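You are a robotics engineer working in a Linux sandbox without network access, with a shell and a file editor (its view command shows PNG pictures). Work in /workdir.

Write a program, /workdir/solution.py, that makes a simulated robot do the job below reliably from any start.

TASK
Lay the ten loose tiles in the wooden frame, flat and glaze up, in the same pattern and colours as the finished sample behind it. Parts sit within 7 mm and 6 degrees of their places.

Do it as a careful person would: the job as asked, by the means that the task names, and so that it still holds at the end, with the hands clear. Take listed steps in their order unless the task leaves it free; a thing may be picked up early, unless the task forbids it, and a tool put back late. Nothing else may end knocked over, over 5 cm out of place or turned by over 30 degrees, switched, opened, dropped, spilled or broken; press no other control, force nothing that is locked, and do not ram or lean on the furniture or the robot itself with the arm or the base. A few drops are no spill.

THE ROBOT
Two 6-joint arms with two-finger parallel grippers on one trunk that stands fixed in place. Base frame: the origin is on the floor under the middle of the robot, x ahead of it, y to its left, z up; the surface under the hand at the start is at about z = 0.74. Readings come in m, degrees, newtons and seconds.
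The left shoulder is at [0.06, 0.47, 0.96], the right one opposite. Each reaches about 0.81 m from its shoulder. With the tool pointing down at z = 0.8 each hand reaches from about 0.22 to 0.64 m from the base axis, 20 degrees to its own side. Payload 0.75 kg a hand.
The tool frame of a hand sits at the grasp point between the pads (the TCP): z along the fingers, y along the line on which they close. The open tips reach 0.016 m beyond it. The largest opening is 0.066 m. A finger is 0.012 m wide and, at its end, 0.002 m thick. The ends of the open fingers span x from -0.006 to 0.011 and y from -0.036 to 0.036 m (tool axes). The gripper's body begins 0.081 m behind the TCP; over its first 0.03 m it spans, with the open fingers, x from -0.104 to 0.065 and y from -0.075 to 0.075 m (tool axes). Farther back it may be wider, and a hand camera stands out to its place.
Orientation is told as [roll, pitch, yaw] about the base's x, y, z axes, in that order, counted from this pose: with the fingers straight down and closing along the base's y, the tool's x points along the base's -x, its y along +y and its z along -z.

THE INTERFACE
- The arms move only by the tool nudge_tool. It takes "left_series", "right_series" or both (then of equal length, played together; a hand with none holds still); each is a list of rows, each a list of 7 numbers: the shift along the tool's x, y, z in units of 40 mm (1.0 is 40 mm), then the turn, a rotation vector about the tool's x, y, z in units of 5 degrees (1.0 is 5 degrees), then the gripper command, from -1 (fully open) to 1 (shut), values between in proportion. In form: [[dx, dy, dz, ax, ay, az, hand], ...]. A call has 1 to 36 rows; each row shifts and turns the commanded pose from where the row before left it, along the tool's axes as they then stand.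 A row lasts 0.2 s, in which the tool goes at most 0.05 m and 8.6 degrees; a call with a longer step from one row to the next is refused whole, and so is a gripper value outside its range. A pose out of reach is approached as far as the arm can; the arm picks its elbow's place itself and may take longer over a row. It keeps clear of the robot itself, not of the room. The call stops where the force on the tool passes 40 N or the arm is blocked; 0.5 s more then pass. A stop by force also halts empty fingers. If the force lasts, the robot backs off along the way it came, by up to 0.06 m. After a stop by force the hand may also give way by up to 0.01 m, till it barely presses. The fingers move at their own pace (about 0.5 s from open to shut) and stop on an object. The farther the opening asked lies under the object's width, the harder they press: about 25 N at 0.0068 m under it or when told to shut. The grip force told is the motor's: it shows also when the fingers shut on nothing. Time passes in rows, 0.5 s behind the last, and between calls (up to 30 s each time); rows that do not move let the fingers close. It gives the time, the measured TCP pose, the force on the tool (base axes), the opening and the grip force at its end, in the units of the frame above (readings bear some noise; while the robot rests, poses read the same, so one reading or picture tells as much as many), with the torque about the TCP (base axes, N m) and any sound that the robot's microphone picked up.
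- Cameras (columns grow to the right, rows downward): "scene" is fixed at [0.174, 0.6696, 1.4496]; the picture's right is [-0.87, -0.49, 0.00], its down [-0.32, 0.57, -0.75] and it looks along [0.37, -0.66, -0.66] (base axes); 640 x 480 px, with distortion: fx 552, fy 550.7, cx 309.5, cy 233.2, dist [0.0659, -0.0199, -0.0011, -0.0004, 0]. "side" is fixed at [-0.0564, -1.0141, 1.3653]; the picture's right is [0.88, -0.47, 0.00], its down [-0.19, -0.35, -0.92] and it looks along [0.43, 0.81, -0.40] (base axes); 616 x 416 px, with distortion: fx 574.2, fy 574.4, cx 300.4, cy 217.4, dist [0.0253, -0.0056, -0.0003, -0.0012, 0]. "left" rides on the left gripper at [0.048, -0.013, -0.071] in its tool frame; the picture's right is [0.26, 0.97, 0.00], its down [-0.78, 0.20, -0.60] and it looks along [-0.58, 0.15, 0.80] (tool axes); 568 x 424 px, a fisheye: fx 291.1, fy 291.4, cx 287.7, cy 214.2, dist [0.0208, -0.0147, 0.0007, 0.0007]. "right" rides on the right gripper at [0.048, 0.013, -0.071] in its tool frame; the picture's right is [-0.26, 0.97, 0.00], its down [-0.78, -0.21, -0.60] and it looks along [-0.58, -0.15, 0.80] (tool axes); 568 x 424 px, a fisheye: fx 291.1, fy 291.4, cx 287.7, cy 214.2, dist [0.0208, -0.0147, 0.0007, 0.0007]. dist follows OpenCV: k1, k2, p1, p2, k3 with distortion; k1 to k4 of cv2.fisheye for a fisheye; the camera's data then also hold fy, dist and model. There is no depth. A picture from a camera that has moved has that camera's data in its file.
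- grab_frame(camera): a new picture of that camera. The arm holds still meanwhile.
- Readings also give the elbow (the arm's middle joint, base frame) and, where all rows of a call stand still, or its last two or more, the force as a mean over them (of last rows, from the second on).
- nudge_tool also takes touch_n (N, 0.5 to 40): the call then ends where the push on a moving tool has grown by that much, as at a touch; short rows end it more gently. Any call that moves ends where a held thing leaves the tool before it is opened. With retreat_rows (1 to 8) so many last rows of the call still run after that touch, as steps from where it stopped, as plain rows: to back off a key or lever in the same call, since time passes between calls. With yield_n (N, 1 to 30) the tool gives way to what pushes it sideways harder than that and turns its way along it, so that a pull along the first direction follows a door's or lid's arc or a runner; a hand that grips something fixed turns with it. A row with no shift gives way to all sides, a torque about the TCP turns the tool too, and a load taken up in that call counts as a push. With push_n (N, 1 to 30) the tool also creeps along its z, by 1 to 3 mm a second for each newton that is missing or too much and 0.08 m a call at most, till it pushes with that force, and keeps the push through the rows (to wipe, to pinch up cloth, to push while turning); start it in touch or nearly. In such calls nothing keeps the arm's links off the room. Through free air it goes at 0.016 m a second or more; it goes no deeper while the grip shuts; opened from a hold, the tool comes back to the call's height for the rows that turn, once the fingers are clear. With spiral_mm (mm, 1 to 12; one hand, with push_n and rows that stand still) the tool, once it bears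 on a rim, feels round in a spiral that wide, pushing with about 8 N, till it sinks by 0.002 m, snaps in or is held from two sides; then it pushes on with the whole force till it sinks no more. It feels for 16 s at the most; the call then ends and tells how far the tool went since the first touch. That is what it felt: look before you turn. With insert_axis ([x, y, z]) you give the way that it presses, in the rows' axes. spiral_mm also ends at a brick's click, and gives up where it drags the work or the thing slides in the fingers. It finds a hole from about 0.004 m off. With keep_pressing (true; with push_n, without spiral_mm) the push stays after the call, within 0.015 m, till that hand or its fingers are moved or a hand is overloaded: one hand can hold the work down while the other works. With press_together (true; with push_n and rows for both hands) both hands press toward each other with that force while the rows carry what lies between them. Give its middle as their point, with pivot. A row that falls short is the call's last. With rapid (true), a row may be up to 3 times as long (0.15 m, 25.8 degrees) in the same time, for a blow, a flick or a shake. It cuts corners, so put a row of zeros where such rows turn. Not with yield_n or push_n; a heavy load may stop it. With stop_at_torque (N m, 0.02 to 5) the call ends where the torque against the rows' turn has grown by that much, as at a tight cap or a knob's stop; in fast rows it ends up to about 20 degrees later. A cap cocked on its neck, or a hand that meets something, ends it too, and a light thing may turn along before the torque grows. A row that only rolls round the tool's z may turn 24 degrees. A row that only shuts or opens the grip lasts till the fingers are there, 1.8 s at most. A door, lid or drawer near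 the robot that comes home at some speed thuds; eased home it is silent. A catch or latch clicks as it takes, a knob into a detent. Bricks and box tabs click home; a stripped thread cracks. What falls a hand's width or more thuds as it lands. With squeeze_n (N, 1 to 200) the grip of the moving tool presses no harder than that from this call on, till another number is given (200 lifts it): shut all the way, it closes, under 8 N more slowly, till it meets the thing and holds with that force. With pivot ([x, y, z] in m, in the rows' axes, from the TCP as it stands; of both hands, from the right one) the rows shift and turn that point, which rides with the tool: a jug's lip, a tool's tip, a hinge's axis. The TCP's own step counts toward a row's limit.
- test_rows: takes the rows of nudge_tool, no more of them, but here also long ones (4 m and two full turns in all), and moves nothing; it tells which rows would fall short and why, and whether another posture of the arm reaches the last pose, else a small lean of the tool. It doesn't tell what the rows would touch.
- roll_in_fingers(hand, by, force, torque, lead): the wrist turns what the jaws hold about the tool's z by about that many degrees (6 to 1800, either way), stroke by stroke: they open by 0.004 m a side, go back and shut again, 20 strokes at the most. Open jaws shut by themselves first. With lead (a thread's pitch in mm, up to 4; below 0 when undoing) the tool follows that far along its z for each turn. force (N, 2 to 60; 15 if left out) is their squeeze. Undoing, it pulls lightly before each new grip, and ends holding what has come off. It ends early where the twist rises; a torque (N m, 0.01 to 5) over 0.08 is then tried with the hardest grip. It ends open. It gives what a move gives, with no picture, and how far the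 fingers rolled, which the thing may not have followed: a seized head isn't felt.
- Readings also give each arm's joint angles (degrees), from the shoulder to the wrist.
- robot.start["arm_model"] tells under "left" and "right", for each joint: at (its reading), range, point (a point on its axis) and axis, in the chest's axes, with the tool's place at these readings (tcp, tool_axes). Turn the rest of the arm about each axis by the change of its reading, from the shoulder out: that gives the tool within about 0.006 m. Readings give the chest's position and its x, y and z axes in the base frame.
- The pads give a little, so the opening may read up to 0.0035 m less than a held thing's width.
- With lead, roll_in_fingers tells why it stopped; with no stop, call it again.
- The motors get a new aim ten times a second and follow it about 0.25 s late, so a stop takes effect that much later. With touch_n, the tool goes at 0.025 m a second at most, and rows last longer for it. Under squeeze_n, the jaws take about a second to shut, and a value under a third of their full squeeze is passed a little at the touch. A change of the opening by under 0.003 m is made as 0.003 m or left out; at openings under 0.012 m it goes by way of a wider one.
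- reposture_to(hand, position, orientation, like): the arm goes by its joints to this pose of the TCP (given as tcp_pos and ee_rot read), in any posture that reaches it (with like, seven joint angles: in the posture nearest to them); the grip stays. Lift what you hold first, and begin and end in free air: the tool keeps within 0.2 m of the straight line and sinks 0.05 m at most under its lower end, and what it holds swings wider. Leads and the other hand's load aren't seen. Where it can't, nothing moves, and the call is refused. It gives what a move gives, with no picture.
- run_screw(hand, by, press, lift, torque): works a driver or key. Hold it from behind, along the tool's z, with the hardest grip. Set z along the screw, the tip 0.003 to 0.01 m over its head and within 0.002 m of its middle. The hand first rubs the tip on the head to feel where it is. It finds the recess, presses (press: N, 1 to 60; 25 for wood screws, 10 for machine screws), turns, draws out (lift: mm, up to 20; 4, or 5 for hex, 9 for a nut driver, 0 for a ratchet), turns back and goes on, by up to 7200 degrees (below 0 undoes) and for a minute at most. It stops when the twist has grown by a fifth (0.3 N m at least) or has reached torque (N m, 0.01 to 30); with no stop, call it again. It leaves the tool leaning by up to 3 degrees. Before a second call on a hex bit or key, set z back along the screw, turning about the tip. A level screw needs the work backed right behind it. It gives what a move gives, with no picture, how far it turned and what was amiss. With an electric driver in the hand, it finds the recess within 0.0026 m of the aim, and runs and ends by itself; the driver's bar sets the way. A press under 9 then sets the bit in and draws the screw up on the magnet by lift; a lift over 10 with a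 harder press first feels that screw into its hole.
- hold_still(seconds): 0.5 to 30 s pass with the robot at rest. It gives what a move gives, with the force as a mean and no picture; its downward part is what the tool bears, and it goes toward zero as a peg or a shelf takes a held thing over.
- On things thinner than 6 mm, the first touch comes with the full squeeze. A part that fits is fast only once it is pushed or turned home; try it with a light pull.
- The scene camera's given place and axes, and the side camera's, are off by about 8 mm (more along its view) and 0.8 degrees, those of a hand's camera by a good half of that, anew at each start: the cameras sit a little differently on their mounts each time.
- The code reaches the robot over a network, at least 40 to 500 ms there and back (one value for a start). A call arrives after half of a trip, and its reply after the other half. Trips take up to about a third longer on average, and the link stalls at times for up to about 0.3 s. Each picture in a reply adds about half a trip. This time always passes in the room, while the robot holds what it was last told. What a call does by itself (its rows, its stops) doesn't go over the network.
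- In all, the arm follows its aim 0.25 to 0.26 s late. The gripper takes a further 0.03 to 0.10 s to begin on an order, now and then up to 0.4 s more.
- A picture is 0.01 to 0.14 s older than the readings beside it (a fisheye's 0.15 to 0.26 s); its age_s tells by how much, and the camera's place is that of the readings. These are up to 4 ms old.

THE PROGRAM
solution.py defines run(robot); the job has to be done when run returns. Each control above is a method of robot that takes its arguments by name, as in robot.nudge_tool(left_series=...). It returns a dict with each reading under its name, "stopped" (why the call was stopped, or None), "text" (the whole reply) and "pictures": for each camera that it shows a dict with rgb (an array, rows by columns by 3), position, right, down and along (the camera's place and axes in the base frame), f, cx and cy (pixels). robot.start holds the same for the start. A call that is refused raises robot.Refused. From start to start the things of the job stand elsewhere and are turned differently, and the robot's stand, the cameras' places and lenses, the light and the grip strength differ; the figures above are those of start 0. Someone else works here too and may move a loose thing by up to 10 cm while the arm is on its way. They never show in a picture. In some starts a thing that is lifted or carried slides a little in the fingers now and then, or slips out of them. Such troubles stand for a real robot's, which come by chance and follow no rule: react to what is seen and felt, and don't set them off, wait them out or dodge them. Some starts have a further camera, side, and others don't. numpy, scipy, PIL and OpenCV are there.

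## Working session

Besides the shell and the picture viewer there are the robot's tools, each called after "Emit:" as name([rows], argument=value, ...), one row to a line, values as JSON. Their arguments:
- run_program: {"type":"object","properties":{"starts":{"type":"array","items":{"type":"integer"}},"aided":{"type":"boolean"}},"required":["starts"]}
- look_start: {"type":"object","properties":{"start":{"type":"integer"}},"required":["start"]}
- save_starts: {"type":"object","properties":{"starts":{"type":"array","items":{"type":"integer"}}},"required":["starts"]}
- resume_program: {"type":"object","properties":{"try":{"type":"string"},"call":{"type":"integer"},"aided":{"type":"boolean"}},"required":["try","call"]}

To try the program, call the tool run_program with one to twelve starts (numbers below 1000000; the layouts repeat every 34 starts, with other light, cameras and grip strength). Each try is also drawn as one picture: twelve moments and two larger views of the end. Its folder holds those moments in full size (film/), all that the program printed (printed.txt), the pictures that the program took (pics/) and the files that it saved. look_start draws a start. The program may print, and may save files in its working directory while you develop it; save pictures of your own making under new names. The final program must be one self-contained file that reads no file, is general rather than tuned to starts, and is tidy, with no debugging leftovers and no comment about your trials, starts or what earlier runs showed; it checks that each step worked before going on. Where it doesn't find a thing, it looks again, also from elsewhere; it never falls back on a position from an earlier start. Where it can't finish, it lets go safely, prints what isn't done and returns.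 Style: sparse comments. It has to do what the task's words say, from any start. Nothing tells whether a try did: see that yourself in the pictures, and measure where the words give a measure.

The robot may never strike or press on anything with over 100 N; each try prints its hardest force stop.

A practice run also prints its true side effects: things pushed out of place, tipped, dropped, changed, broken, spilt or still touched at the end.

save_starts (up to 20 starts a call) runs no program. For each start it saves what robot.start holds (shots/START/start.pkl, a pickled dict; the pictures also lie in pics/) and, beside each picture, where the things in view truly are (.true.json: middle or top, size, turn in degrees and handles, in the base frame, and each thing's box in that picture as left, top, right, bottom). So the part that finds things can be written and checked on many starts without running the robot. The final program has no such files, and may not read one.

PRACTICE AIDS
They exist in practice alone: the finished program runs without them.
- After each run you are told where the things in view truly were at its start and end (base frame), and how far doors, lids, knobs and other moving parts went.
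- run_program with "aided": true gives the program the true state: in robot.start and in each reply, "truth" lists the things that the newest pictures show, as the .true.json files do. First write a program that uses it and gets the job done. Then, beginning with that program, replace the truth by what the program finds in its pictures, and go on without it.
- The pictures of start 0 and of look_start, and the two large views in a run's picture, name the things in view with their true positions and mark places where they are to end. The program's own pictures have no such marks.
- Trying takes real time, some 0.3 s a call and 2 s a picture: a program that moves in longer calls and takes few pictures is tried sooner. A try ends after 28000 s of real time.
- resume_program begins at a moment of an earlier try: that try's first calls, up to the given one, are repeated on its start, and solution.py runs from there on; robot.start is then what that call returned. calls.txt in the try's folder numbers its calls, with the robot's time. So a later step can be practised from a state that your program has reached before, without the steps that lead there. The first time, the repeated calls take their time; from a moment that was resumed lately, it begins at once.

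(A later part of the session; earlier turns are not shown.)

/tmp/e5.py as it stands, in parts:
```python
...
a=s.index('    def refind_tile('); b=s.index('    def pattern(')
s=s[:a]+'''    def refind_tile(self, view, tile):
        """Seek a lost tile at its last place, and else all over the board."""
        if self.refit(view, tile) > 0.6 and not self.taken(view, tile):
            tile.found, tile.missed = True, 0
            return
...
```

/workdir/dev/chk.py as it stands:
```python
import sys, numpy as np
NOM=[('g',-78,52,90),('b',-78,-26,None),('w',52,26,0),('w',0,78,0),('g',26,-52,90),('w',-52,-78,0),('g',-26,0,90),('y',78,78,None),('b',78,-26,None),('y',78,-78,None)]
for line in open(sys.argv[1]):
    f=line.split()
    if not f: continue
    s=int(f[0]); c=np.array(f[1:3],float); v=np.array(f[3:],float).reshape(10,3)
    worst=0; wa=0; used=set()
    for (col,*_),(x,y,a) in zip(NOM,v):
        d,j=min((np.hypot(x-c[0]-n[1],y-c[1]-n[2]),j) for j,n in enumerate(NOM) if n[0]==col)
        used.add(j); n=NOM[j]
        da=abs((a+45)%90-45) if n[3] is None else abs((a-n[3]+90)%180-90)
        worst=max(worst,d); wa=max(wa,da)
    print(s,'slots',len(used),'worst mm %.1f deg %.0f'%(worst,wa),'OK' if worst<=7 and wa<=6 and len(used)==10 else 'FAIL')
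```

View /workdir/view/a.png

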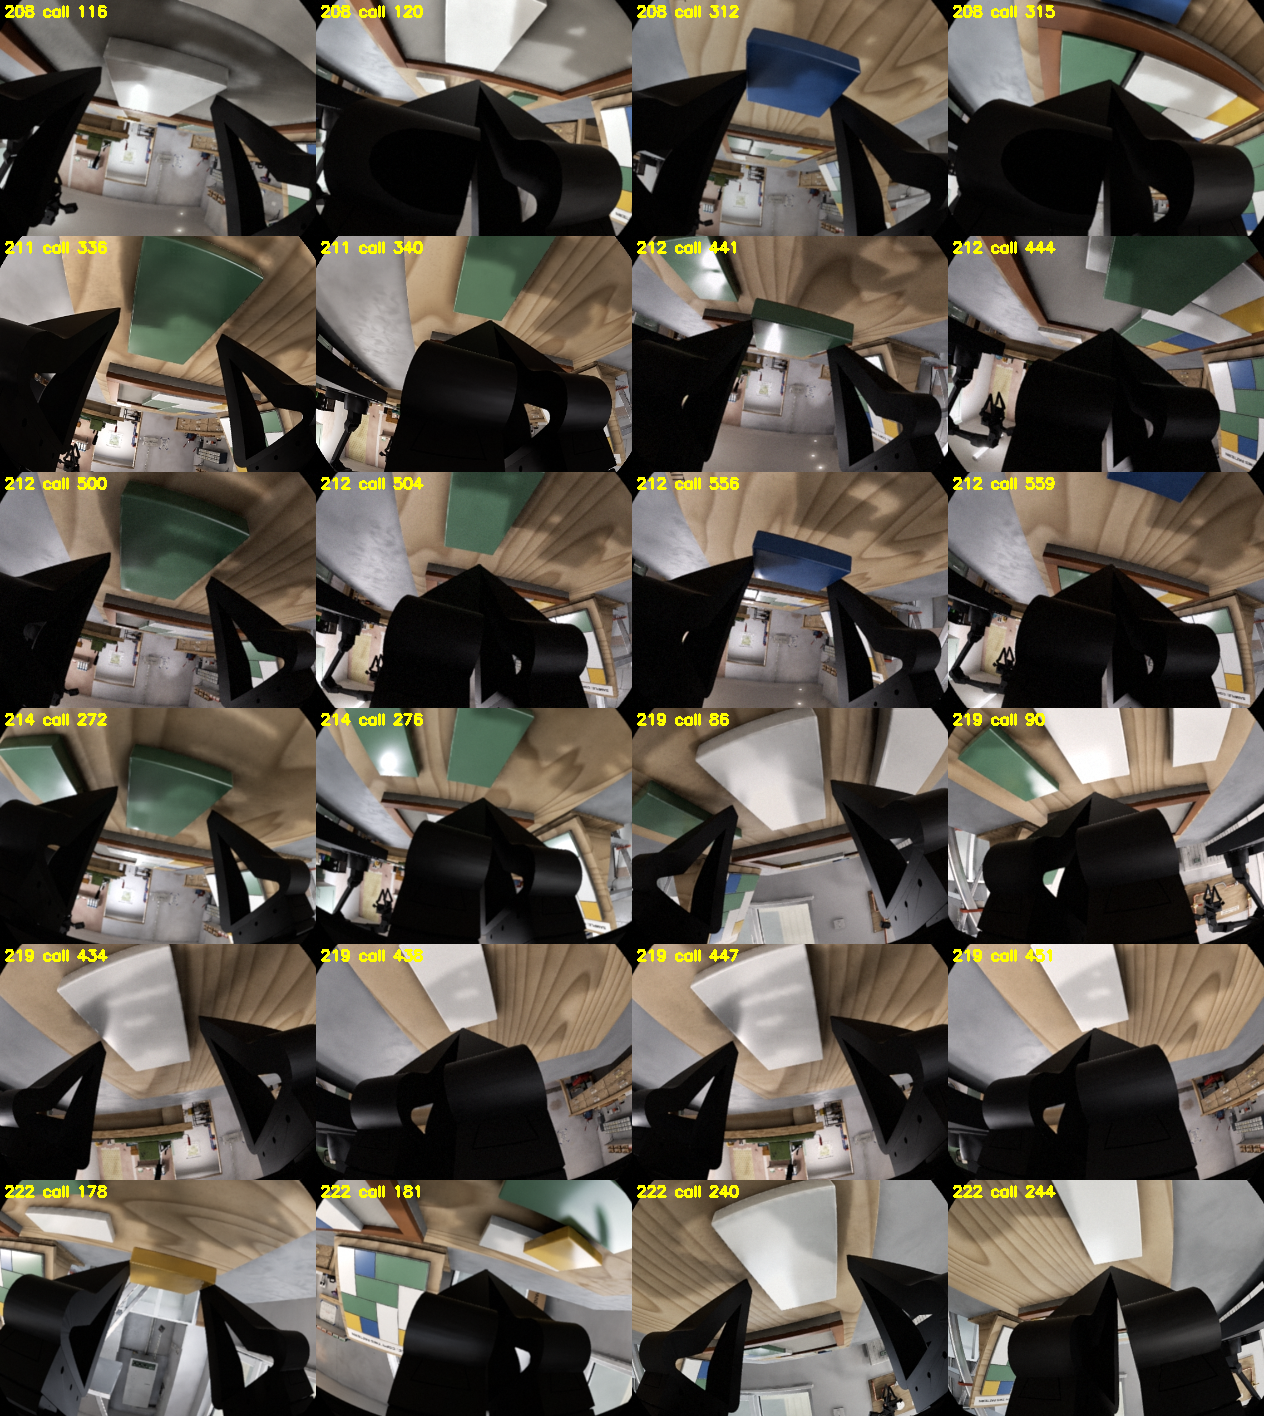

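View /workdir/view/b.png

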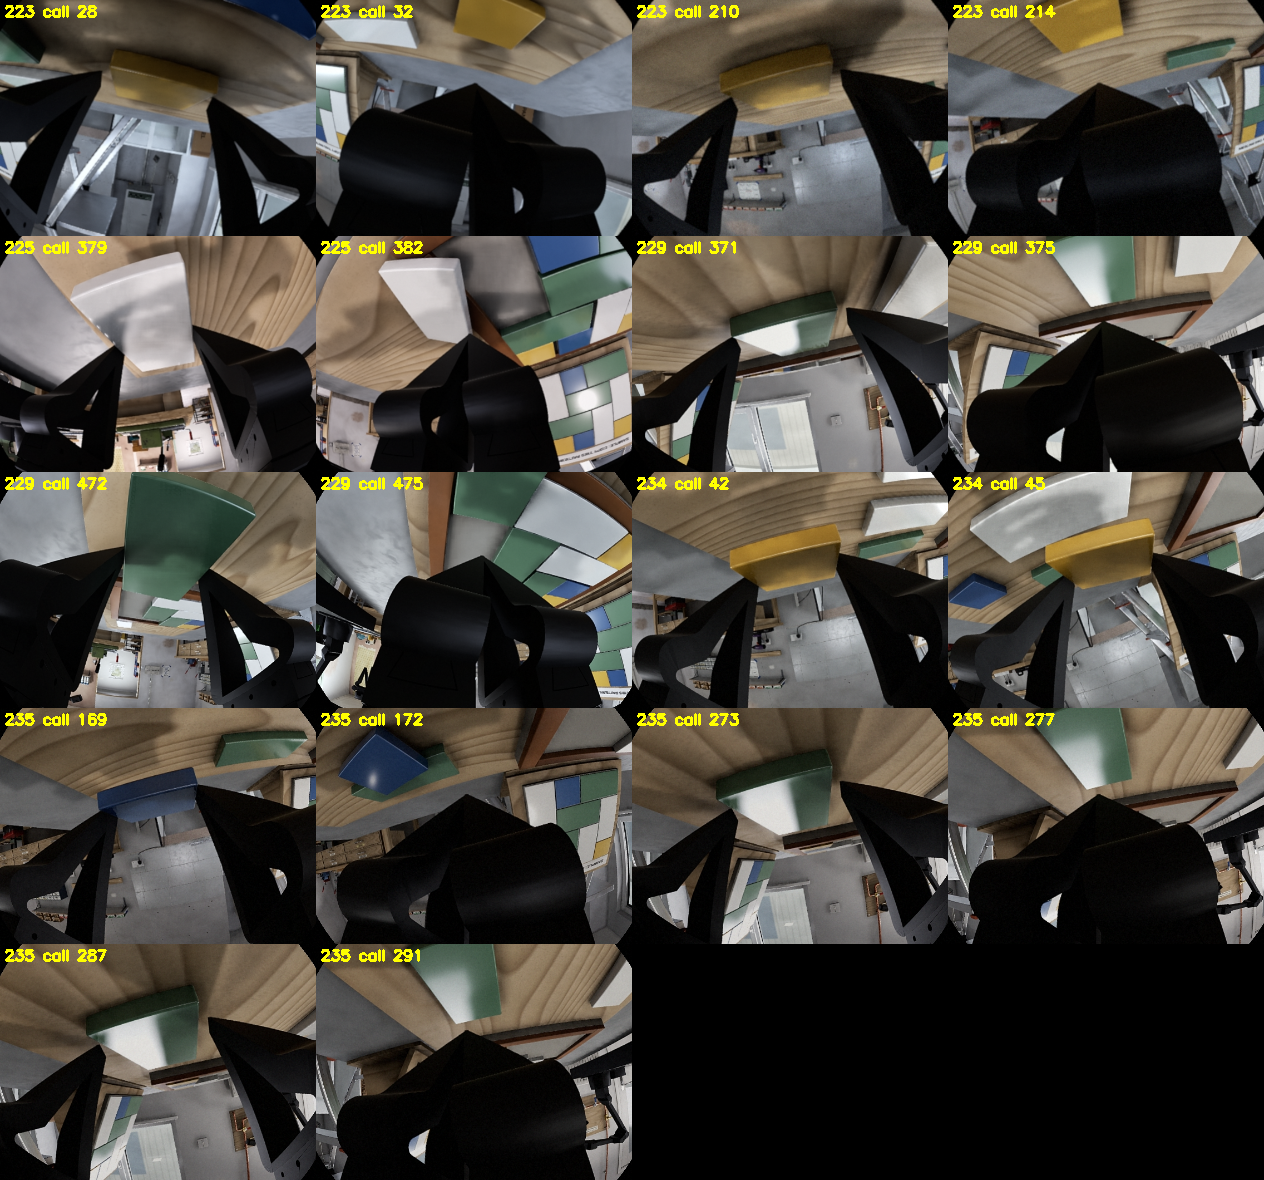

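Emit:
run_program(starts=[34008,34014,34024,34025,238042,238048,238058,238059,500001,612345,777777,901234], aided=false)

```text
start 34008: the program ran to its end; ended at 872 s after 544 calls; force stops 0; side effects: none; picture: runs/032_start34008/film.png
truly, at the start (base frame, m): oblong tile middle [0.515, 0.245, 0.757], turned -87.0 degrees; square tile middle [0.55, 0.36, 0.757], turned -85.0 degrees; oblong tile middle [0.6, -0.225, 0.757], turned -92.0 degrees; oblong tile middle [0.685, 0.245, 0.757], turned -93.0 degrees; oblong tile middle [0.685, -0.225, 0.757], turned -88.0 degrees; oblong tile middle [0.497, -0.225, 0.757], turned -175.0 degrees; oblong tile middle [0.6, 0.245, 0.757], turned -91.0 degrees; square tile middle [0.639, 0.346, 0.757], turned -100.0 degrees; square tile middle [0.626, -0.348, 0.757], turned 74.0 degrees; square tile middle [0.55, -0.34, 0.757], turned -96.0 degrees; wooden frame middle [0.595, 0.01, 0.761], turned -90.0 degrees; tile kit board middle [0.605, 0.01, 0.746], turned -90.0 degrees; tile backer board middle [0.0, -0.95, 0.83], turned 90.0 degrees
truly, at the end (base frame, m): oblong tile middle [0.522, 0.063, 0.769], turned -89.0 degrees; square tile middle [0.52, -0.013, 0.769], turned -89.0 degrees; oblong tile middle [0.65, 0.039, 0.769], turned 0.0 degrees; oblong tile middle [0.598, 0.089, 0.769], turned 0.0 degrees; oblong tile middle [0.626, -0.041, 0.769], turned -90.0 degrees; oblong tile middle [0.546, -0.066, 0.769], turned -180.0 degrees; oblong tile middle [0.574, 0.013, 0.769], turned -90.0 degrees; square tile middle [0.676, 0.089, 0.769], turned -90.0 degrees; square tile middle [0.676, -0.014, 0.769], turned 90.0 degrees; square tile middle [0.676, -0.065, 0.769], turned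 -90.0 degrees
All tiles are laid.

start 34014: the program ran to its end; ended at 827 s after 535 calls; force stops 0; side effects: none; picture: runs/032_start34014/film.png
truly, at the start (base frame, m): oblong tile middle [0.515, 0.245, 0.757], turned -87.0 degrees; square tile middle [0.55, 0.36, 0.757], turned -85.0 degrees; oblong tile middle [0.6, -0.225, 0.757], turned -92.0 degrees; oblong tile middle [0.685, 0.245, 0.757], turned -93.0 degrees; oblong tile middle [0.685, -0.225, 0.757], turned -88.0 degrees; oblong tile middle [0.506, -0.209, 0.757], turned 65.0 degrees; oblong tile middle [0.6, 0.245, 0.757], turned -91.0 degrees; square tile middle [0.639, 0.368, 0.757], turned -35.0 degrees; square tile middle [0.645, -0.34, 0.757], turned -87.0 degrees; square tile middle [0.55, -0.34, 0.757], turned -96.0 degrees; wooden frame middle [0.595, 0.01, 0.761], turned -90.0 degrees; tile kit board middle [0.605, 0.01, 0.746], turned -90.0 degrees
truly, at the end (base frame, m): oblong tile middle [0.518, 0.063, 0.769], turned -90.0 degrees; square tile middle [0.517, -0.014, 0.769], turned -89.0 degrees; oblong tile middle [0.647, 0.037, 0.769], turned -179.0 degrees; oblong tile middle [0.596, 0.088, 0.769], turned 1.0 degrees; oblong tile middle [0.623, -0.042, 0.769], turned -90.0 degrees; oblong tile middle [0.543, -0.068, 0.769], turned 0.0 degrees; oblong tile middle [0.572, 0.011, 0.769], turned -89.0 degrees; square tile middle [0.673, 0.088, 0.769], turned 1.0 degrees; square tile middle [0.674, -0.013, 0.769], turned -91.0 degrees; square tile middle [0.674, -0.066, 0.769], turned -91.0 degrees
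All tiles are laid.

start 34024: the program ran to its end; ended at 778 s after 590 calls; force stops 0; side effects: none; picture: runs/032_start34024/film.png
truly, at the start (base frame, m): oblong tile middle [0.515, 0.245, 0.757], turned -87.0 degrees; square tile middle [0.55, 0.36, 0.757], turned -85.0 degrees; oblong tile middle [0.6, -0.225, 0.757], turned -92.0 degrees; oblong tile middle [0.685, 0.245, 0.757], turned -93.0 degrees; oblong tile middle [0.685, -0.225, 0.757], turned -88.0 degrees; oblong tile middle [0.515, -0.225, 0.757], turned -86.0 degrees; oblong tile middle [0.6, 0.245, 0.757], turned -91.0 degrees; square tile middle [0.645, 0.36, 0.757], turned -94.0 degrees; square tile middle [0.645, -0.34, 0.757], turned -87.0 degrees; square tile middle [0.55, -0.34, 0.757], turned -96.0 degrees; wooden frame middle [0.595, 0.01, 0.761], turned -90.0 degrees; tile kit board middle [0.605, 0.01, 0.746], turned -90.0 degrees
truly, at the end (base frame, m): oblong tile middle [0.518, 0.062, 0.769], turned -89.0 degrees; square tile middle [0.518, -0.014, 0.769], turned -90.0 degrees; oblong tile middle [0.648, 0.037, 0.769], turned 0.0 degrees; oblong tile middle [0.598, 0.089, 0.769], turned 0.0 degrees; oblong tile middle [0.624, -0.042, 0.769], turned -90.0 degrees; oblong tile middle [0.545, -0.068, 0.769], turned 0.0 degrees; oblong tile middle [0.572, 0.01, 0.769], turned -91.0 degrees; square tile middle [0.674, 0.089, 0.769], turned -90.0 degrees; square tile middle [0.674, -0.014, 0.769], turned -90.0 degrees; square tile middle [0.674, -0.065, 0.769], turned -90.0 degrees
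All tiles are laid.

start 34025: the program ran to its end; ended at 936 s after 636 calls; force stops 0; side effects: none; picture: runs/032_start34025/film.png
truly, at the start (base frame, m): oblong tile middle [0.515, 0.245, 0.757], turned -87.0 degrees; square tile middle [0.55, 0.36, 0.757], turned -85.0 degrees; oblong tile middle [0.583, -0.192, 0.757], turned -90.0 degrees; oblong tile middle [0.685, 0.245, 0.757], turned -93.0 degrees; oblong tile middle [0.685, -0.225, 0.757], turned -88.0 degrees; oblong tile middle [0.515, -0.225, 0.757], turned -86.0 degrees; oblong tile middle [0.6, 0.245, 0.757], turned -91.0 degrees; square tile middle [0.645, 0.36, 0.757], turned -94.0 degrees; square tile middle [0.645, -0.34, 0.757], turned -87.0 degrees; square tile middle [0.54, -0.327, 0.757], turned 161.0 degrees; wooden frame middle [0.595, 0.01, 0.761], turned -90.0 degrees; tile kit board middle [0.605, 0.01, 0.746], turned -90.0 degrees; tile backer board middle [0.0, -0.95, 0.83], turned 90.0 degrees
truly, at the end (base frame, m): oblong tile middle [0.517, 0.063, 0.769], turned -90.0 degrees; square tile middle [0.523, -0.013, 0.769], turned -90.0 degrees; oblong tile middle [0.648, 0.037, 0.769], turned -178.0 degrees; oblong tile middle [0.598, 0.088, 0.769], turned 1.0 degrees; oblong tile middle [0.624, -0.042, 0.769], turned -90.0 degrees; oblong tile middle [0.547, -0.068, 0.769], turned 0.0 degrees; oblong tile middle [0.573, 0.011, 0.769], turned -88.0 degrees; square tile middle [0.674, 0.089, 0.769], turned -89.0 degrees; square tile middle [0.674, -0.015, 0.769], turned -90.0 degrees; square tile middle [0.674, -0.066, 0.769], turned -180.0 degrees
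All tiles are laid.

start 238042: the program ran to its end; ended at 828 s after 659 calls; force stops 0; side effects: none; picture: runs/032_start238042/film.png
truly, at the start (base frame, m): oblong tile middle [0.515, 0.245, 0.757], turned -87.0 degrees; square tile middle [0.55, 0.36, 0.757], turned -85.0 degrees; oblong tile middle [0.6, -0.225, 0.757], turned -92.0 degrees; oblong tile middle [0.685, 0.245, 0.757], turned -93.0 degrees; oblong tile middle [0.685, -0.225, 0.757], turned -88.0 degrees; oblong tile middle [0.497, -0.225, 0.757], turned -175.0 degrees; oblong tile middle [0.6, 0.245, 0.757], turned -91.0 degrees; square tile middle [0.639, 0.346, 0.757], turned -100.0 degrees; square tile middle [0.626, -0.348, 0.757], turned 74.0 degrees; square tile middle [0.55, -0.34, 0.757], turned -96.0 degrees; wooden frame middle [0.595, 0.01, 0.761], turned -90.0 degrees; tile kit board middle [0.605, 0.01, 0.746], turned -90.0 degrees
truly, at the end (base frame, m): oblong tile middle [0.519, 0.063, 0.769], turned -90.0 degrees; square tile middle [0.518, -0.013, 0.769], turned -90.0 degrees; oblong tile middle [0.649, 0.038, 0.769], turned 0.0 degrees; oblong tile middle [0.598, 0.088, 0.769], turned 1.0 degrees; oblong tile middle [0.625, -0.042, 0.769], turned -90.0 degrees; oblong tile middle [0.543, -0.067, 0.769], turned -180.0 degrees; oblong tile middle [0.573, 0.012, 0.769], turned -89.0 degrees; square tile middle [0.674, 0.089, 0.769], turned -89.0 degrees; square tile middle [0.675, -0.015, 0.769], turned 90.0 degrees; square tile middle [0.675, -0.067, 0.769], turned -90.0 degrees
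All tiles are laid.

start 238048: the program ran to its end; ended at 860 s after 611 calls; force stops 0; side effects: none; picture: runs/032_start238048/film.png
truly, at the start (base frame, m): oblong tile middle [0.515, 0.245, 0.757], turned -87.0 degrees; square tile middle [0.55, 0.36, 0.757], turned -85.0 degrees; oblong tile middle [0.6, -0.225, 0.757], turned -92.0 degrees; oblong tile middle [0.685, 0.245, 0.757], turned -93.0 degrees; oblong tile middle [0.685, -0.225, 0.757], turned -88.0 degrees; oblong tile middle [0.506, -0.209, 0.757], turned 65.0 degrees; oblong tile middle [0.6, 0.245, 0.757], turned -91.0 degrees; square tile middle [0.639, 0.368, 0.757], turned -35.0 degrees; square tile middle [0.645, -0.34, 0.757], turned -87.0 degrees; square tile middle [0.55, -0.34, 0.757], turned -96.0 degrees; wooden frame middle [0.595, 0.01, 0.761], turned -90.0 degrees; tile kit board middle [0.605, 0.01, 0.746], turned -90.0 degrees
truly, at the end (base frame, m): oblong tile middle [0.517, 0.063, 0.769], turned -90.0 degrees; square tile middle [0.517, -0.013, 0.769], turned -90.0 degrees; oblong tile middle [0.647, 0.039, 0.769], turned 0.0 degrees; oblong tile middle [0.597, 0.089, 0.769], turned 0.0 degrees; oblong tile middle [0.624, -0.04, 0.769], turned -90.0 degrees; oblong tile middle [0.543, -0.067, 0.769], turned 0.0 degrees; oblong tile middle [0.571, 0.013, 0.769], turned -90.0 degrees; square tile middle [0.673, 0.089, 0.769], turned 0.0 degrees; square tile middle [0.674, -0.013, 0.769], turned -90.0 degrees; square tile middle [0.674, -0.066, 0.769], turned -90.0 degrees
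All tiles are laid.

start 238058: the program ran to its end; ended at 860 s after 576 calls; force stops 0; side effects: none; picture: runs/032_start238058/film.png
truly, at the start (base frame, m): oblong tile middle [0.515, 0.245, 0.757], turned -87.0 degrees; square tile middle [0.55, 0.36, 0.757], turned -85.0 degrees; oblong tile middle [0.6, -0.225, 0.757], turned -92.0 degrees; oblong tile middle [0.685, 0.245, 0.757], turned -93.0 degrees; oblong tile middle [0.685, -0.225, 0.757], turned -88.0 degrees; oblong tile middle [0.515, -0.225, 0.757], turned -86.0 degrees; oblong tile middle [0.6, 0.245, 0.757], turned -91.0 degrees; square tile middle [0.645, 0.36, 0.757], turned -94.0 degrees; square tile middle [0.645, -0.34, 0.757], turned -87.0 degrees; square tile middle [0.55, -0.34, 0.757], turned -96.0 degrees; wooden frame middle [0.595, 0.01, 0.761], turned -90.0 degrees; tile kit board middle [0.605, 0.01, 0.746], turned -90.0 degrees
truly, at the end (base frame, m): oblong tile middle [0.518, 0.062, 0.769], turned -90.0 degrees; square tile middle [0.517, -0.015, 0.769], turned -90.0 degrees; oblong tile middle [0.648, 0.036, 0.769], turned -1.0 degrees; oblong tile middle [0.598, 0.087, 0.769], turned 0.0 degrees; oblong tile middle [0.623, -0.041, 0.769], turned -90.0 degrees; oblong tile middle [0.542, -0.068, 0.769], turned 0.0 degrees; oblong tile middle [0.572, 0.011, 0.769], turned -90.0 degrees; square tile middle [0.674, 0.087, 0.769], turned -90.0 degrees; square tile middle [0.674, -0.016, 0.769], turned -90.0 degrees; square tile middle [0.673, -0.069, 0.769], turned -90.0 degrees
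All tiles are laid.

start 238059: the program ran to its end; ended at 748 s after 558 calls; force stops 0; side effects: none; picture: runs/032_start238059/film.png
truly, at the start (base frame, m): oblong tile middle [0.515, 0.245, 0.757], turned -87.0 degrees; square tile middle [0.55, 0.36, 0.757], turned -85.0 degrees; oblong tile middle [0.583, -0.192, 0.757], turned -90.0 degrees; oblong tile middle [0.685, 0.245, 0.757], turned -93.0 degrees; oblong tile middle [0.685, -0.225, 0.757], turned -88.0 degrees; oblong tile middle [0.515, -0.225, 0.757], turned -86.0 degrees; oblong tile middle [0.6, 0.245, 0.757], turned -91.0 degrees; square tile middle [0.645, 0.36, 0.757], turned -94.0 degrees; square tile middle [0.645, -0.34, 0.757], turned -87.0 degrees; square tile middle [0.54, -0.327, 0.757], turned 161.0 degrees
truly, at the end (base frame, m): oblong tile middle [0.517, 0.063, 0.769], turned -90.0 degrees; square tile middle [0.518, -0.015, 0.769], turned -90.0 degrees; oblong tile middle [0.648, 0.037, 0.769], turned 180.0 degrees; oblong tile middle [0.597, 0.089, 0.769], turned 0.0 degrees; oblong tile middle [0.623, -0.042, 0.769], turned -90.0 degrees; oblong tile middle [0.543, -0.066, 0.769], turned 0.0 degrees; oblong tile middle [0.572, 0.012, 0.769], turned -90.0 degrees; square tile middle [0.674, 0.089, 0.769], turned -90.0 degrees; square tile middle [0.674, -0.016, 0.769], turned -91.0 degrees; square tile middle [0.674, -0.067, 0.769], turned 179.0 degrees
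All tiles are laid.

start 500001: the program ran to its end; ended at 521 s after 369 calls; force stops 0; side effects: none; picture: runs/032_start500001/film.png
truly, at the start (base frame, m): oblong tile middle [0.465, 0.245, 0.757], turned -87.0 degrees; square tile middle [0.5, 0.36, 0.757], turned -85.0 degrees; oblong tile middle [0.55, -0.225, 0.757], turned -92.0 degrees; oblong tile middle [0.635, 0.245, 0.757], turned -93.0 degrees; oblong tile middle [0.635, -0.225, 0.757], turned -88.0 degrees; oblong tile middle [0.465, -0.225, 0.757], turned -86.0 degrees; oblong tile middle [0.55, 0.245, 0.757], turned -91.0 degrees; square tile middle [0.595, 0.36, 0.757], turned -94.0 degrees; square tile middle [0.595, -0.34, 0.757], turned -87.0 degrees; square tile middle [0.5, -0.34, 0.757], turned -96.0 degrees; wooden frame middle [0.545, 0.01, 0.761], turned -90.0 degrees; tile kit board middle [0.555, 0.01, 0.746], turned -90.0 degrees
truly, at the end (base frame, m): oblong tile middle [0.468, 0.063, 0.769], turned -90.0 degrees; square tile middle [0.467, -0.014, 0.769], turned -89.0 degrees; oblong tile middle [0.597, 0.038, 0.769], turned 0.0 degrees; oblong tile middle [0.548, 0.089, 0.769], turned 0.0 degrees; oblong tile middle [0.573, -0.042, 0.769], turned -90.0 degrees; oblong tile middle [0.494, -0.066, 0.769], turned 0.0 degrees; oblong tile middle [0.521, 0.013, 0.769], turned -89.0 degrees; square tile middle [0.624, 0.089, 0.769], turned -90.0 degrees; square tile middle [0.624, -0.012, 0.769], turned -90.0 degrees; square tile middle [0.624, -0.067, 0.769], turned -91.0 degrees
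All tiles are laid.

start 612345: the program ran to its end; ended at 486 s after 374 calls; force stops 0; side effects: none; picture: runs/032_start612345/film.png
truly, at the start (base frame, m): oblong tile middle [0.465, 0.195, 0.757], turned -87.0 degrees; square tile middle [0.5, 0.31, 0.757], turned -85.0 degrees; oblong tile middle [0.55, -0.275, 0.757], turned -92.0 degrees; oblong tile middle [0.635, 0.195, 0.757], turned -93.0 degrees; oblong tile middle [0.635, -0.275, 0.757], turned -88.0 degrees; oblong tile middle [0.462, -0.294, 0.757], turned -69.0 degrees; oblong tile middle [0.55, 0.195, 0.757], turned -91.0 degrees; square tile middle [0.577, 0.307, 0.757], turned 33.0 degrees; square tile middle [0.585, -0.385, 0.757], turned 144.0 degrees; square tile middle [0.5, -0.39, 0.757], turned -96.0 degrees; wooden frame middle [0.545, -0.04, 0.761], turned -90.0 degrees; tile kit board middle [0.555, -0.04, 0.746], turned -90.0 degrees
truly, at the end (base frame, m): oblong tile middle [0.47, 0.012, 0.769], turned -90.0 degrees; square tile middle [0.469, -0.068, 0.769], turned -91.0 degrees; oblong tile middle [0.599, -0.016, 0.769], turned 179.0 degrees; oblong tile middle [0.549, 0.037, 0.769], turned 1.0 degrees; oblong tile middle [0.575, -0.092, 0.769], turned -90.0 degrees; oblong tile middle [0.494, -0.119, 0.769], turned 0.0 degrees; oblong tile middle [0.522, -0.041, 0.769], turned -90.0 degrees; square tile middle [0.625, 0.036, 0.769], turned 0.0 degrees; square tile middle [0.625, -0.069, 0.769], turned 180.0 degrees; square tile middle [0.625, -0.12, 0.769], turned -90.0 degrees
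All tiles are laid.

start 777777: the program ran to its end; ended at 517 s after 385 calls; force stops 0; side effects: none; picture: runs/032_start777777/film.png
truly, at the start (base frame, m): oblong tile middle [0.465, 0.245, 0.757], turned -87.0 degrees; square tile middle [0.5, 0.36, 0.757], turned -85.0 degrees; oblong tile middle [0.55, -0.225, 0.757], turned -92.0 degrees; oblong tile middle [0.635, 0.245, 0.757], turned -93.0 degrees; oblong tile middle [0.635, -0.225, 0.757], turned -88.0 degrees; oblong tile middle [0.465, -0.225, 0.757], turned -86.0 degrees; oblong tile middle [0.55, 0.245, 0.757], turned -91.0 degrees; square tile middle [0.595, 0.36, 0.757], turned -94.0 degrees; square tile middle [0.604, -0.343, 0.757], turned -179.0 degrees; square tile middle [0.493, -0.327, 0.757], turned -165.0 degrees; wooden frame middle [0.545, 0.01, 0.761], turned -90.0 degrees; tile kit board middle [0.555, 0.01, 0.746], turned -90.0 degrees
truly, at the end (base frame, m): oblong tile middle [0.467, 0.063, 0.769], turned -90.0 degrees; square tile middle [0.468, -0.013, 0.769], turned -90.0 degrees; oblong tile middle [0.598, 0.038, 0.769], turned 1.0 degrees; oblong tile middle [0.548, 0.089, 0.769], turned 0.0 degrees; oblong tile middle [0.574, -0.042, 0.769], turned -90.0 degrees; oblong tile middle [0.494, -0.066, 0.769], turned 0.0 degrees; oblong tile middle [0.523, 0.013, 0.769], turned -89.0 degrees; square tile middle [0.624, 0.089, 0.769], turned -90.0 degrees; square tile middle [0.624, -0.011, 0.769], turned -179.0 degrees; square tile middle [0.625, -0.067, 0.769], turned -180.0 degrees
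All tiles are laid.

start 901234: the program ran to its end; ended at 600 s after 454 calls; force stops 0; side effects: none; picture: runs/032_start901234/film.png
truly, at the start (base frame, m): oblong tile middle [0.465, 0.195, 0.757], turned -87.0 degrees; square tile middle [0.5, 0.31, 0.757], turned -85.0 degrees; oblong tile middle [0.55, -0.275, 0.757], turned -92.0 degrees; oblong tile middle [0.635, 0.195, 0.757], turned -93.0 degrees; oblong tile middle [0.635, -0.275, 0.757], turned -88.0 degrees; oblong tile middle [0.465, -0.275, 0.757], turned -86.0 degrees; oblong tile middle [0.55, 0.195, 0.757], turned -91.0 degrees; square tile middle [0.595, 0.31, 0.757], turned -94.0 degrees; square tile middle [0.595, -0.39, 0.757], turned -87.0 degrees; square tile middle [0.5, -0.39, 0.757], turned -96.0 degrees; wooden frame middle [0.545, -0.04, 0.761], turned -90.0 degrees; tile kit board middle [0.555, -0.04, 0.746], turned -90.0 degrees
truly, at the end (base frame, m): oblong tile middle [0.468, 0.012, 0.769], turned -90.0 degrees; square tile middle [0.468, -0.067, 0.769], turned -91.0 degrees; oblong tile middle [0.598, -0.015, 0.769], turned 180.0 degrees; oblong tile middle [0.548, 0.035, 0.769], turned 1.0 degrees; oblong tile middle [0.574, -0.091, 0.769], turned -90.0 degrees; oblong tile middle [0.493, -0.119, 0.769], turned 0.0 degrees; oblong tile middle [0.521, -0.043, 0.769], turned -90.0 degrees; square tile middle [0.623, 0.037, 0.769], turned -89.0 degrees; square tile middle [0.624, -0.067, 0.769], turned -90.0 degrees; square tile middle [0.624, -0.119, 0.769], turned -90.0 degrees
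All tiles are laid.
```

```bash
cd /workdir/dev; cat > e032.txt <<'EOF'
34008 595 10 522 63 -89 520 -13 -89 650 39 0 598 89 0 626 -41 -90 546 -66 -180 574 13 -90 676 89 -90 676 -14 90 676 -65 -90
34014 595 10 518 63 -90 517 -14 -89 647 37 -179 596 88 1 623 -42 -90 543 -68 0 572 11 -89 673 88 1 674 -13 -91 674 -66 -91
34024 595 10 518 62 -89 518 -14 -90 648 37 0 598 89 0 624 -42 -90 545 -68 0 572 10 -91 674 89 -90 674 -14 -90 674 -65 -90
34025 595 10 517 63 -90 523 -13 -90 648 37 -178 598 88 1 624 -42 -90 547 -68 0 573 11 -88 674 89 -89 674 -15 -90 674 -66 -180
238042 595 10 519 63 -90 518 -13 -90 649 38 0 598 88 1 625 -42 -90 543 -67 -180 573 12 -89 674 89 -89 675 -15 90 675 -67 -90
238048 595 10 517 63 -90 517 -13 -90 647 39 0 597 89 0 624 -40 -90 543 -67 0 571 13 -90 673 89 0 674 -13 -90 674 -66 -90
238058 595 10 518 62 -90 517 -15 -90 648 36 -1 598 87 0 623 -41 -90 542 -68 0 572 11 -90 674 87 -90 674 -16 -90 673 -69 -90
238059 595 10 517 63 -90 518 -15 -90 648 37 180 597 89 0 623 -42 -90 543 -66 0 572 12 -90 674 89 -90 674 -16 -91 674 -67 179
500001 545 10 468 63 -90 467 -14 -89 597 38 0 548 89 0 573 -42 -90 494 -66 0 521 13 -89 624 89 -90 624 -12 -90 624 -67 -91
612345 545 -40 470 12 -90 469 -68 -91 599 -16 179 549 37 1 575 -92 -90 494 -119 0 522 -41 -90 625 36 0 625 -69 180 625 -120 -90
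777777 545 10 467 63 -90 468 -13 -90 598 38 1 548 89 0 574 -42 -90 494 -66 0 523 13 -89 624 89 -90 624 -11 -179 625 -67 -180
901234 545 -40 468 12 -90 468 -67 -91 598 -15 180 548 35 1 574 -91 -90 493 -119 0 521 -43 -90 623 37 -89 624 -67 -90 624 -119 -90
EOF
python3 chk.py e032.txt
cat > tmp_v.py <<'EOF'
import glob, cv2, numpy as np, os, sys
d=sys.argv[1]; a,b=int(sys.argv[2]),int(sys.argv[3])
L=[l.split() for l in open(d+'/calls.txt')]
G=[int(l[0]) for l in L if 'grab_frame' in l]
P=[f for f in sorted(glob.glob(d+'/pics/*.png')) if not os.path.basename(f).startswith('000')]
ims=[]
for g,f in list(zip(G,P))[a:b or None]:
    im=cv2.resize(cv2.imread(f)[:300],(256,135)); cv2.putText(im,'%d %s'%(g,f[-9:-4]),(4,130),0,0.5,(0,255,255),2); ims.append(im)
while len(ims)%5: ims.append(np.zeros_like(ims[0]))
cv2.imwrite('/workdir/view/a.png',np.vstack([np.hstack(ims[i:i+5]) for i in range(0,len(ims),5)]))
EOF
python3 tmp_v.py /workdir/runs/032_start34025 -45 0
```

```text
34008 slots 10 worst mm 5.8 deg 1 OK
34014 slots 10 worst mm 3.2 deg 1 OK
34024 slots 10 worst mm 3.2 deg 1 OK
34025 slots 10 worst mm 6.7 deg 2 OK
238042 slots 10 worst mm 4.5 deg 1 OK
238048 slots 10 worst mm 3.6 deg 0 OK
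238058 slots 10 worst mm 3.2 deg 1 OK
238059 slots 10 worst mm 3.6 deg 1 OK
500001 slots 10 worst mm 4.1 deg 1 OK
612345 slots 10 worst mm 4.1 deg 1 OK
777777 slots 10 worst mm 5.1 deg 1 OK
901234 slots 10 worst mm 4.2 deg 1 OK
```

View /workdir/view/a.png

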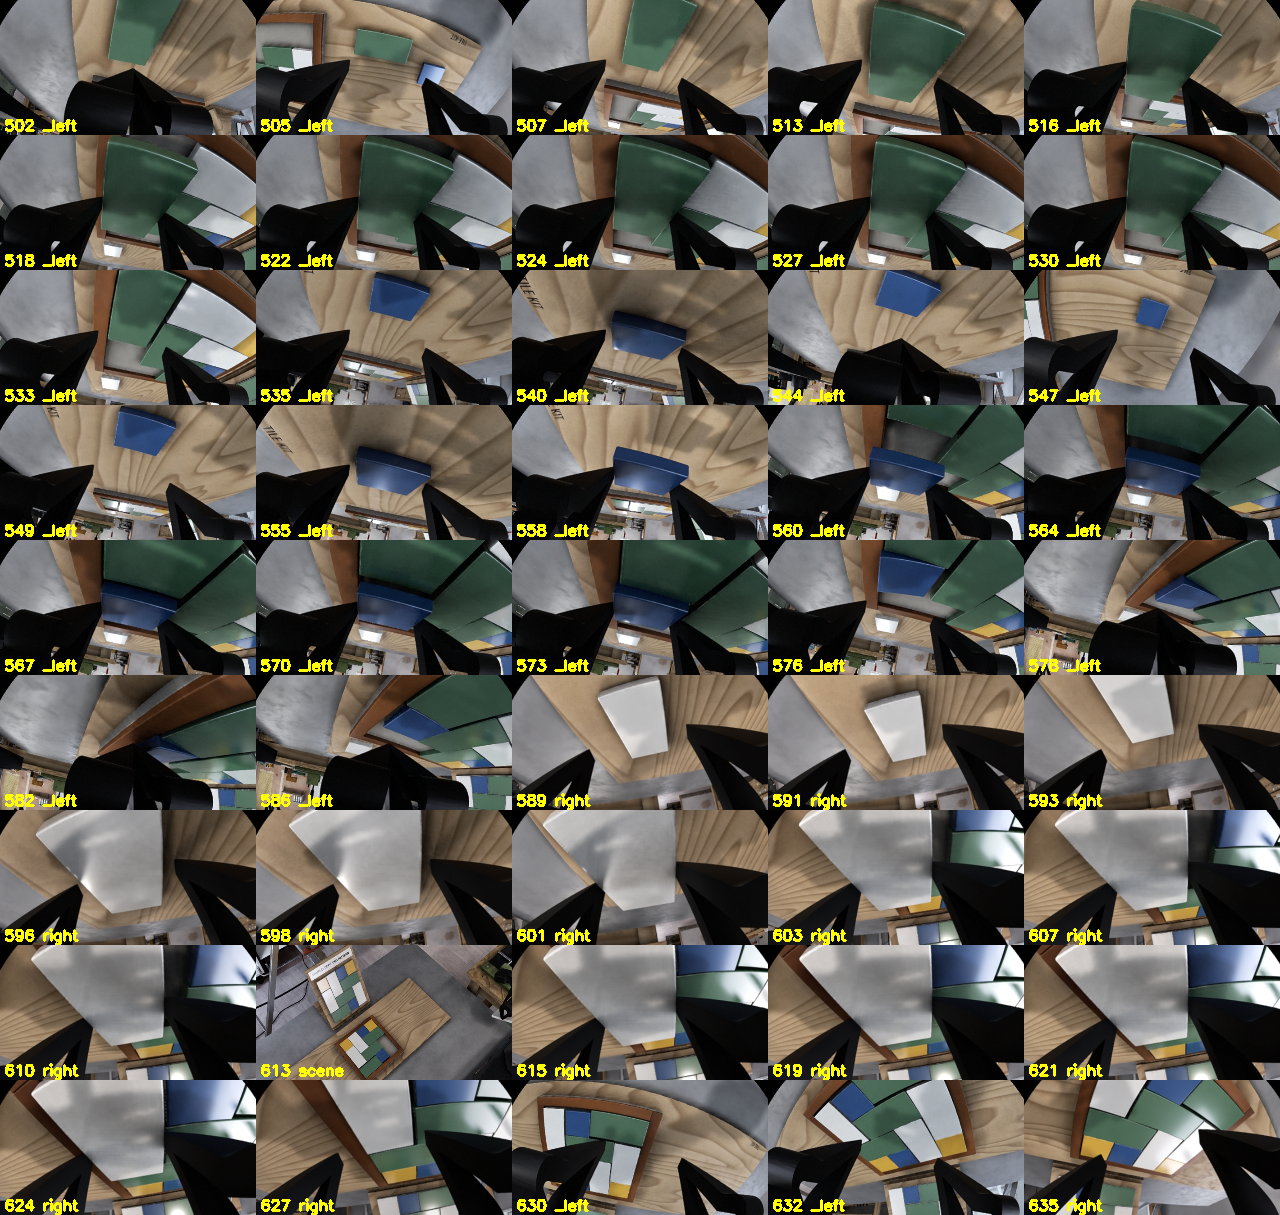

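```bash
cd /workdir/dev; cat h1.py; echo ------; cat o_move.py | head -30
```

```text
import sys, time, traceback, pickle
sys.path.insert(0, '/workdir/dev')
from dbg import Rec, overlay, dump, undump
RESUME, CUT = None, 9999
_run = run
def run(robot):
    robot = Rec(robot); L = robot.log; S = {'n': 0, 'job': None}
    def name(t): return 'frame' if isinstance(t, Frame) else '%s%d' % (t.colour[0].upper(), t.cells) + ('#%d' % S['job'].world.tiles.index(t) if t in S['job'].world.tiles else '')
    def loc(t):
        w = S['job'].world
        s = '%s(%.1f,%.1f,%.1f y%.1f t%.1f%s fit%.2f/%d)' % (name(t), *(w.frame.local(t.p) * 1e3), (t.yaw - w.frame.yaw) / DEG, t.tilt / DEG, '' if t.flat else ' PROP', t.fit, t.shown)
        if not t.found: s += 'LOST'
        T = robot.truth or []
        fr = [x for x in T if x['name'] == 'wooden frame']
        if fr: S['fr'] = fr[0]
        c = [x for x in T if x['name'] == ('oblong tile' if getattr(t, 'cells', 0) == 2 else 'square tile')]
        if c and 'fr' in S and t is not w.frame:
            F = Frame(S['fr']['centre'], wrap(S['fr']['yaw'] * DEG, np.pi / 2))
            x = min(c, key=lambda x: np.linalg.norm(F.local(np.array(x['centre'])) - w.frame.local(t.p)))
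            d = (F.local(np.array(x['centre'])) - w.frame.local(t.p)) * 1e3
            s += ' true+(%.1f,%.1f,%.1f y%.1f t%.0f)' % (*d, wrap(x['yaw'] * DEG - F.yaw - t.yaw + w.frame.yaw, t.period) / DEG, x['tilt'])
        return s
    def wrapm(cls, k, before=None, after=None):
        f = getattr(cls, k)
        def g(self, *a, **kw):
            if before: before(self, *a, **kw)
            r = None
            try:
                r = f(self, *a, **kw); return r
            finally:
                if after: after(self, r, *a, **kw)
        setattr(cls, k, g)
    wrapm(Job, '__init__', after=lambda j, r, *a: S.update(job=j))
    def obs(w, e, view, *a, **k):
        S['n'] += 1; S['e'] = e
        overlay(view, e, 'v%03d.jpg' % robot.n)
    wrapm(World, 'observe', after=obs)
    def looked(j, r, *watched, **k):
        e = S.get('e')
        L('  look', j.arm.name[0], 'fit %.2f' % e.fit.mean() if e else 'NOFIT', 'tip', np.round(j.world.frame.local(j.arm.tip) * 1e3, 1), *[loc(t) for t in ([j.held] if j.held else []) + list(watched)])
    def prelook(j, *w, **k): dump((j, w, k), 'l%03d.pkl' % (robot.n + 1), globals())
    def pic(j, v, c):
        with open('p%03d.pkl' % robot.n, 'wb') as f: pickle.dump((robot.last['pictures'][c], robot.truth, S.get('fr')), f)
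    wrapm(Job, 'picture', after=pic)
    wrapm(Job, 'look', before=prelook, after=looked)
    mf = open('moves.txt', 'w')
    def pre(a, path, free=True): S['q0'] = a.q
    def post(a, r, path, free=True):
        r2 = lambda v: np.round(v, 2).tolist()
        print(robot.n, a.name[0], int(free), 'dq', r2((path[-1] - S['q0']) / DEG), 'miss', r2((a.q - path[-1]) / DEG), 'lag', r2((a.q - a.command) / DEG), 'mm', r2((a.tip - a.pose(path[-1])[0]) * 1e3), 'q5 %.0f' % (a.q[4] / DEG), file=mf, flush=True)
    wrapm(Arm, 'follow', before=pre, after=post)
    def mv(j, m):
        R = m.axes if isinstance(m, Push) else m.tile.R @ m.axes
        L('PUSH' if isinstance(m, Push) else 'PICK', m.arm.name, loc(m.tile), 'az%d lean%d' % (bearing(R[:, 2]) / DEG, np.arccos(-R[2, 2]) / DEG), 'cost', m.cost,
          *(['dir%d len%.1f' % (bearing(m.tile.R @ m.way) / DEG, np.linalg.norm(j.world.frame.place(m.end) - m.tile.place(m.contact)) * 1e3), 'at', m.contact * 1e3] if isinstance(m, Push) else ['pt', m.point * 1e3, 'open', m.opening * 1e3]))
    wrapm(Job, 'pick', before=mv); wrapm(Job, 'push', before=mv)
    wrapm(Job, 'set_down', before=lambda j, s: L('SET', str(s), 'slot', s.middle * 1e3, 'hold', j.hold[0] * 1e3, 'gap', j.arm.gap * 1e3), after=lambda j, r, s: L('  misfit', np.array(j.world.misfit(s)) * [1e3, 1 / DEG]))
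    wrapm(Job, 'release_height', after=lambda j, r, l: L('  landing', np.round(j.world.frame.local(l.place) * 1e3, 1), 'lift', r * 1e3, 'cost', l.cost))
    wrapm(Job, 'search', before=lambda j, t: L('SEARCH', loc(t)), after=lambda j, r, t: L('  ->', loc(t)))
    wrapm(Job, 'recover', before=lambda j: L('RECOVER'))
    wrapm(Job, 'inspect', after=lambda j, r: L('INSPECTED', *['\n   %s %s' % (np.round(np.array(j.world.misfit(s)) * [1e3, 1 / DEG], 1), loc(s.tile)) for s in j.plan.slots]))
    def surveyed(j, r):
        L('SURVEY', 'frame', j.world.frame.p * 1e3, j.world.frame.yaw / DEG, 'readings', len(j.world.readings), *['\n   ' + loc(t) + str(np.round(t.hues, 2)) for t in j.world.tiles])
        for a in j.arms: L(a.name, 'err', a.error[:6] / DEG, a.error[6:9] * 1e3, a.error[9:12] / DEG, a.error[12:15] * 1e3, a.error[15:] * 1e3, 'origin', a.origin * 1e3)
        if j.plan: L(*['\n   %s <- %s' % (s, name(s.tile)) for s in j.plan.slots])
    wrapm(Job, 'survey', after=surveyed)
    wrapm(World, 'take_stock', after=lambda w, r, v: L('  stock', len(w.bodies) - 1, 'of', len(w.sighted), 'readings', len(w.readings)))
    def snap(j, slot): dump((j, slot), 's%03d.pkl' % robot.n, globals())
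    wrapm(Job, 'advance', before=snap)
    Upset.__init__ = lambda s, *a: (Exception.__init__(s, *a), L('UPSET', *a))[0]
    Stuck.__init__ = lambda s, *a: (Exception.__init__(s, *a), L('STUCK', *a))[0]
    t0 = time.process_time()
    if RESUME:
        old = undump('/workdir/runs/%s/s%03d.pkl' % RESUME[:2], globals(), robot)[0]; robot.n = RESUME[1]
        def init(j, r): j.__dict__.update(old.__dict__); S['job'] = j
        Job.__init__ = init
    def cut(j, s):
        if robot.n > CUT: raise Stuck('cut')
    wrapm(Job, 'advance', before=cut)
    try:
        _run(robot)
    except Exception:
        L(traceback.format_exc()); print(traceback.format_exc()[-600:])
    L('END cpu', time.process_time() - t0)
    print('calls', robot.n, 'clock', robot.clock)
------
_adv = Job.advance
def advance(j, slot):
    j.count = getattr(j, 'count', 0) + 1
    w = j.world; rng = np.random.default_rng(j.count + int(abs(w.frame.p[1]) * 1e5))
    if j.count in (3, 9, 15):
        for a in j.arms: a.error = a.error + np.r_[rng.normal(size=6) * [0.5, 0.15, 0.15, 1.2, 1.2, 1.2] * DEG, np.zeros(12)]
        j.robot.log('PERTURB arms')
    if j.count in (6, 12):
        d = heading(rng.uniform(0, 6.3)) * (0.02 if j.count == 6 else 0.05); Q = about_z(rng.normal() * 2 * DEG); c = w.frame.p
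        for b in [w.frame] + [t for t in w.tiles if t.carrier is w.frame]: b.p, b.R = c + d + Q @ (b.p - c), Q @ b.R
        j.robot.log('PERTURB frame', d * 1e3)
    _adv(j, slot)
Job.advance = advance
```

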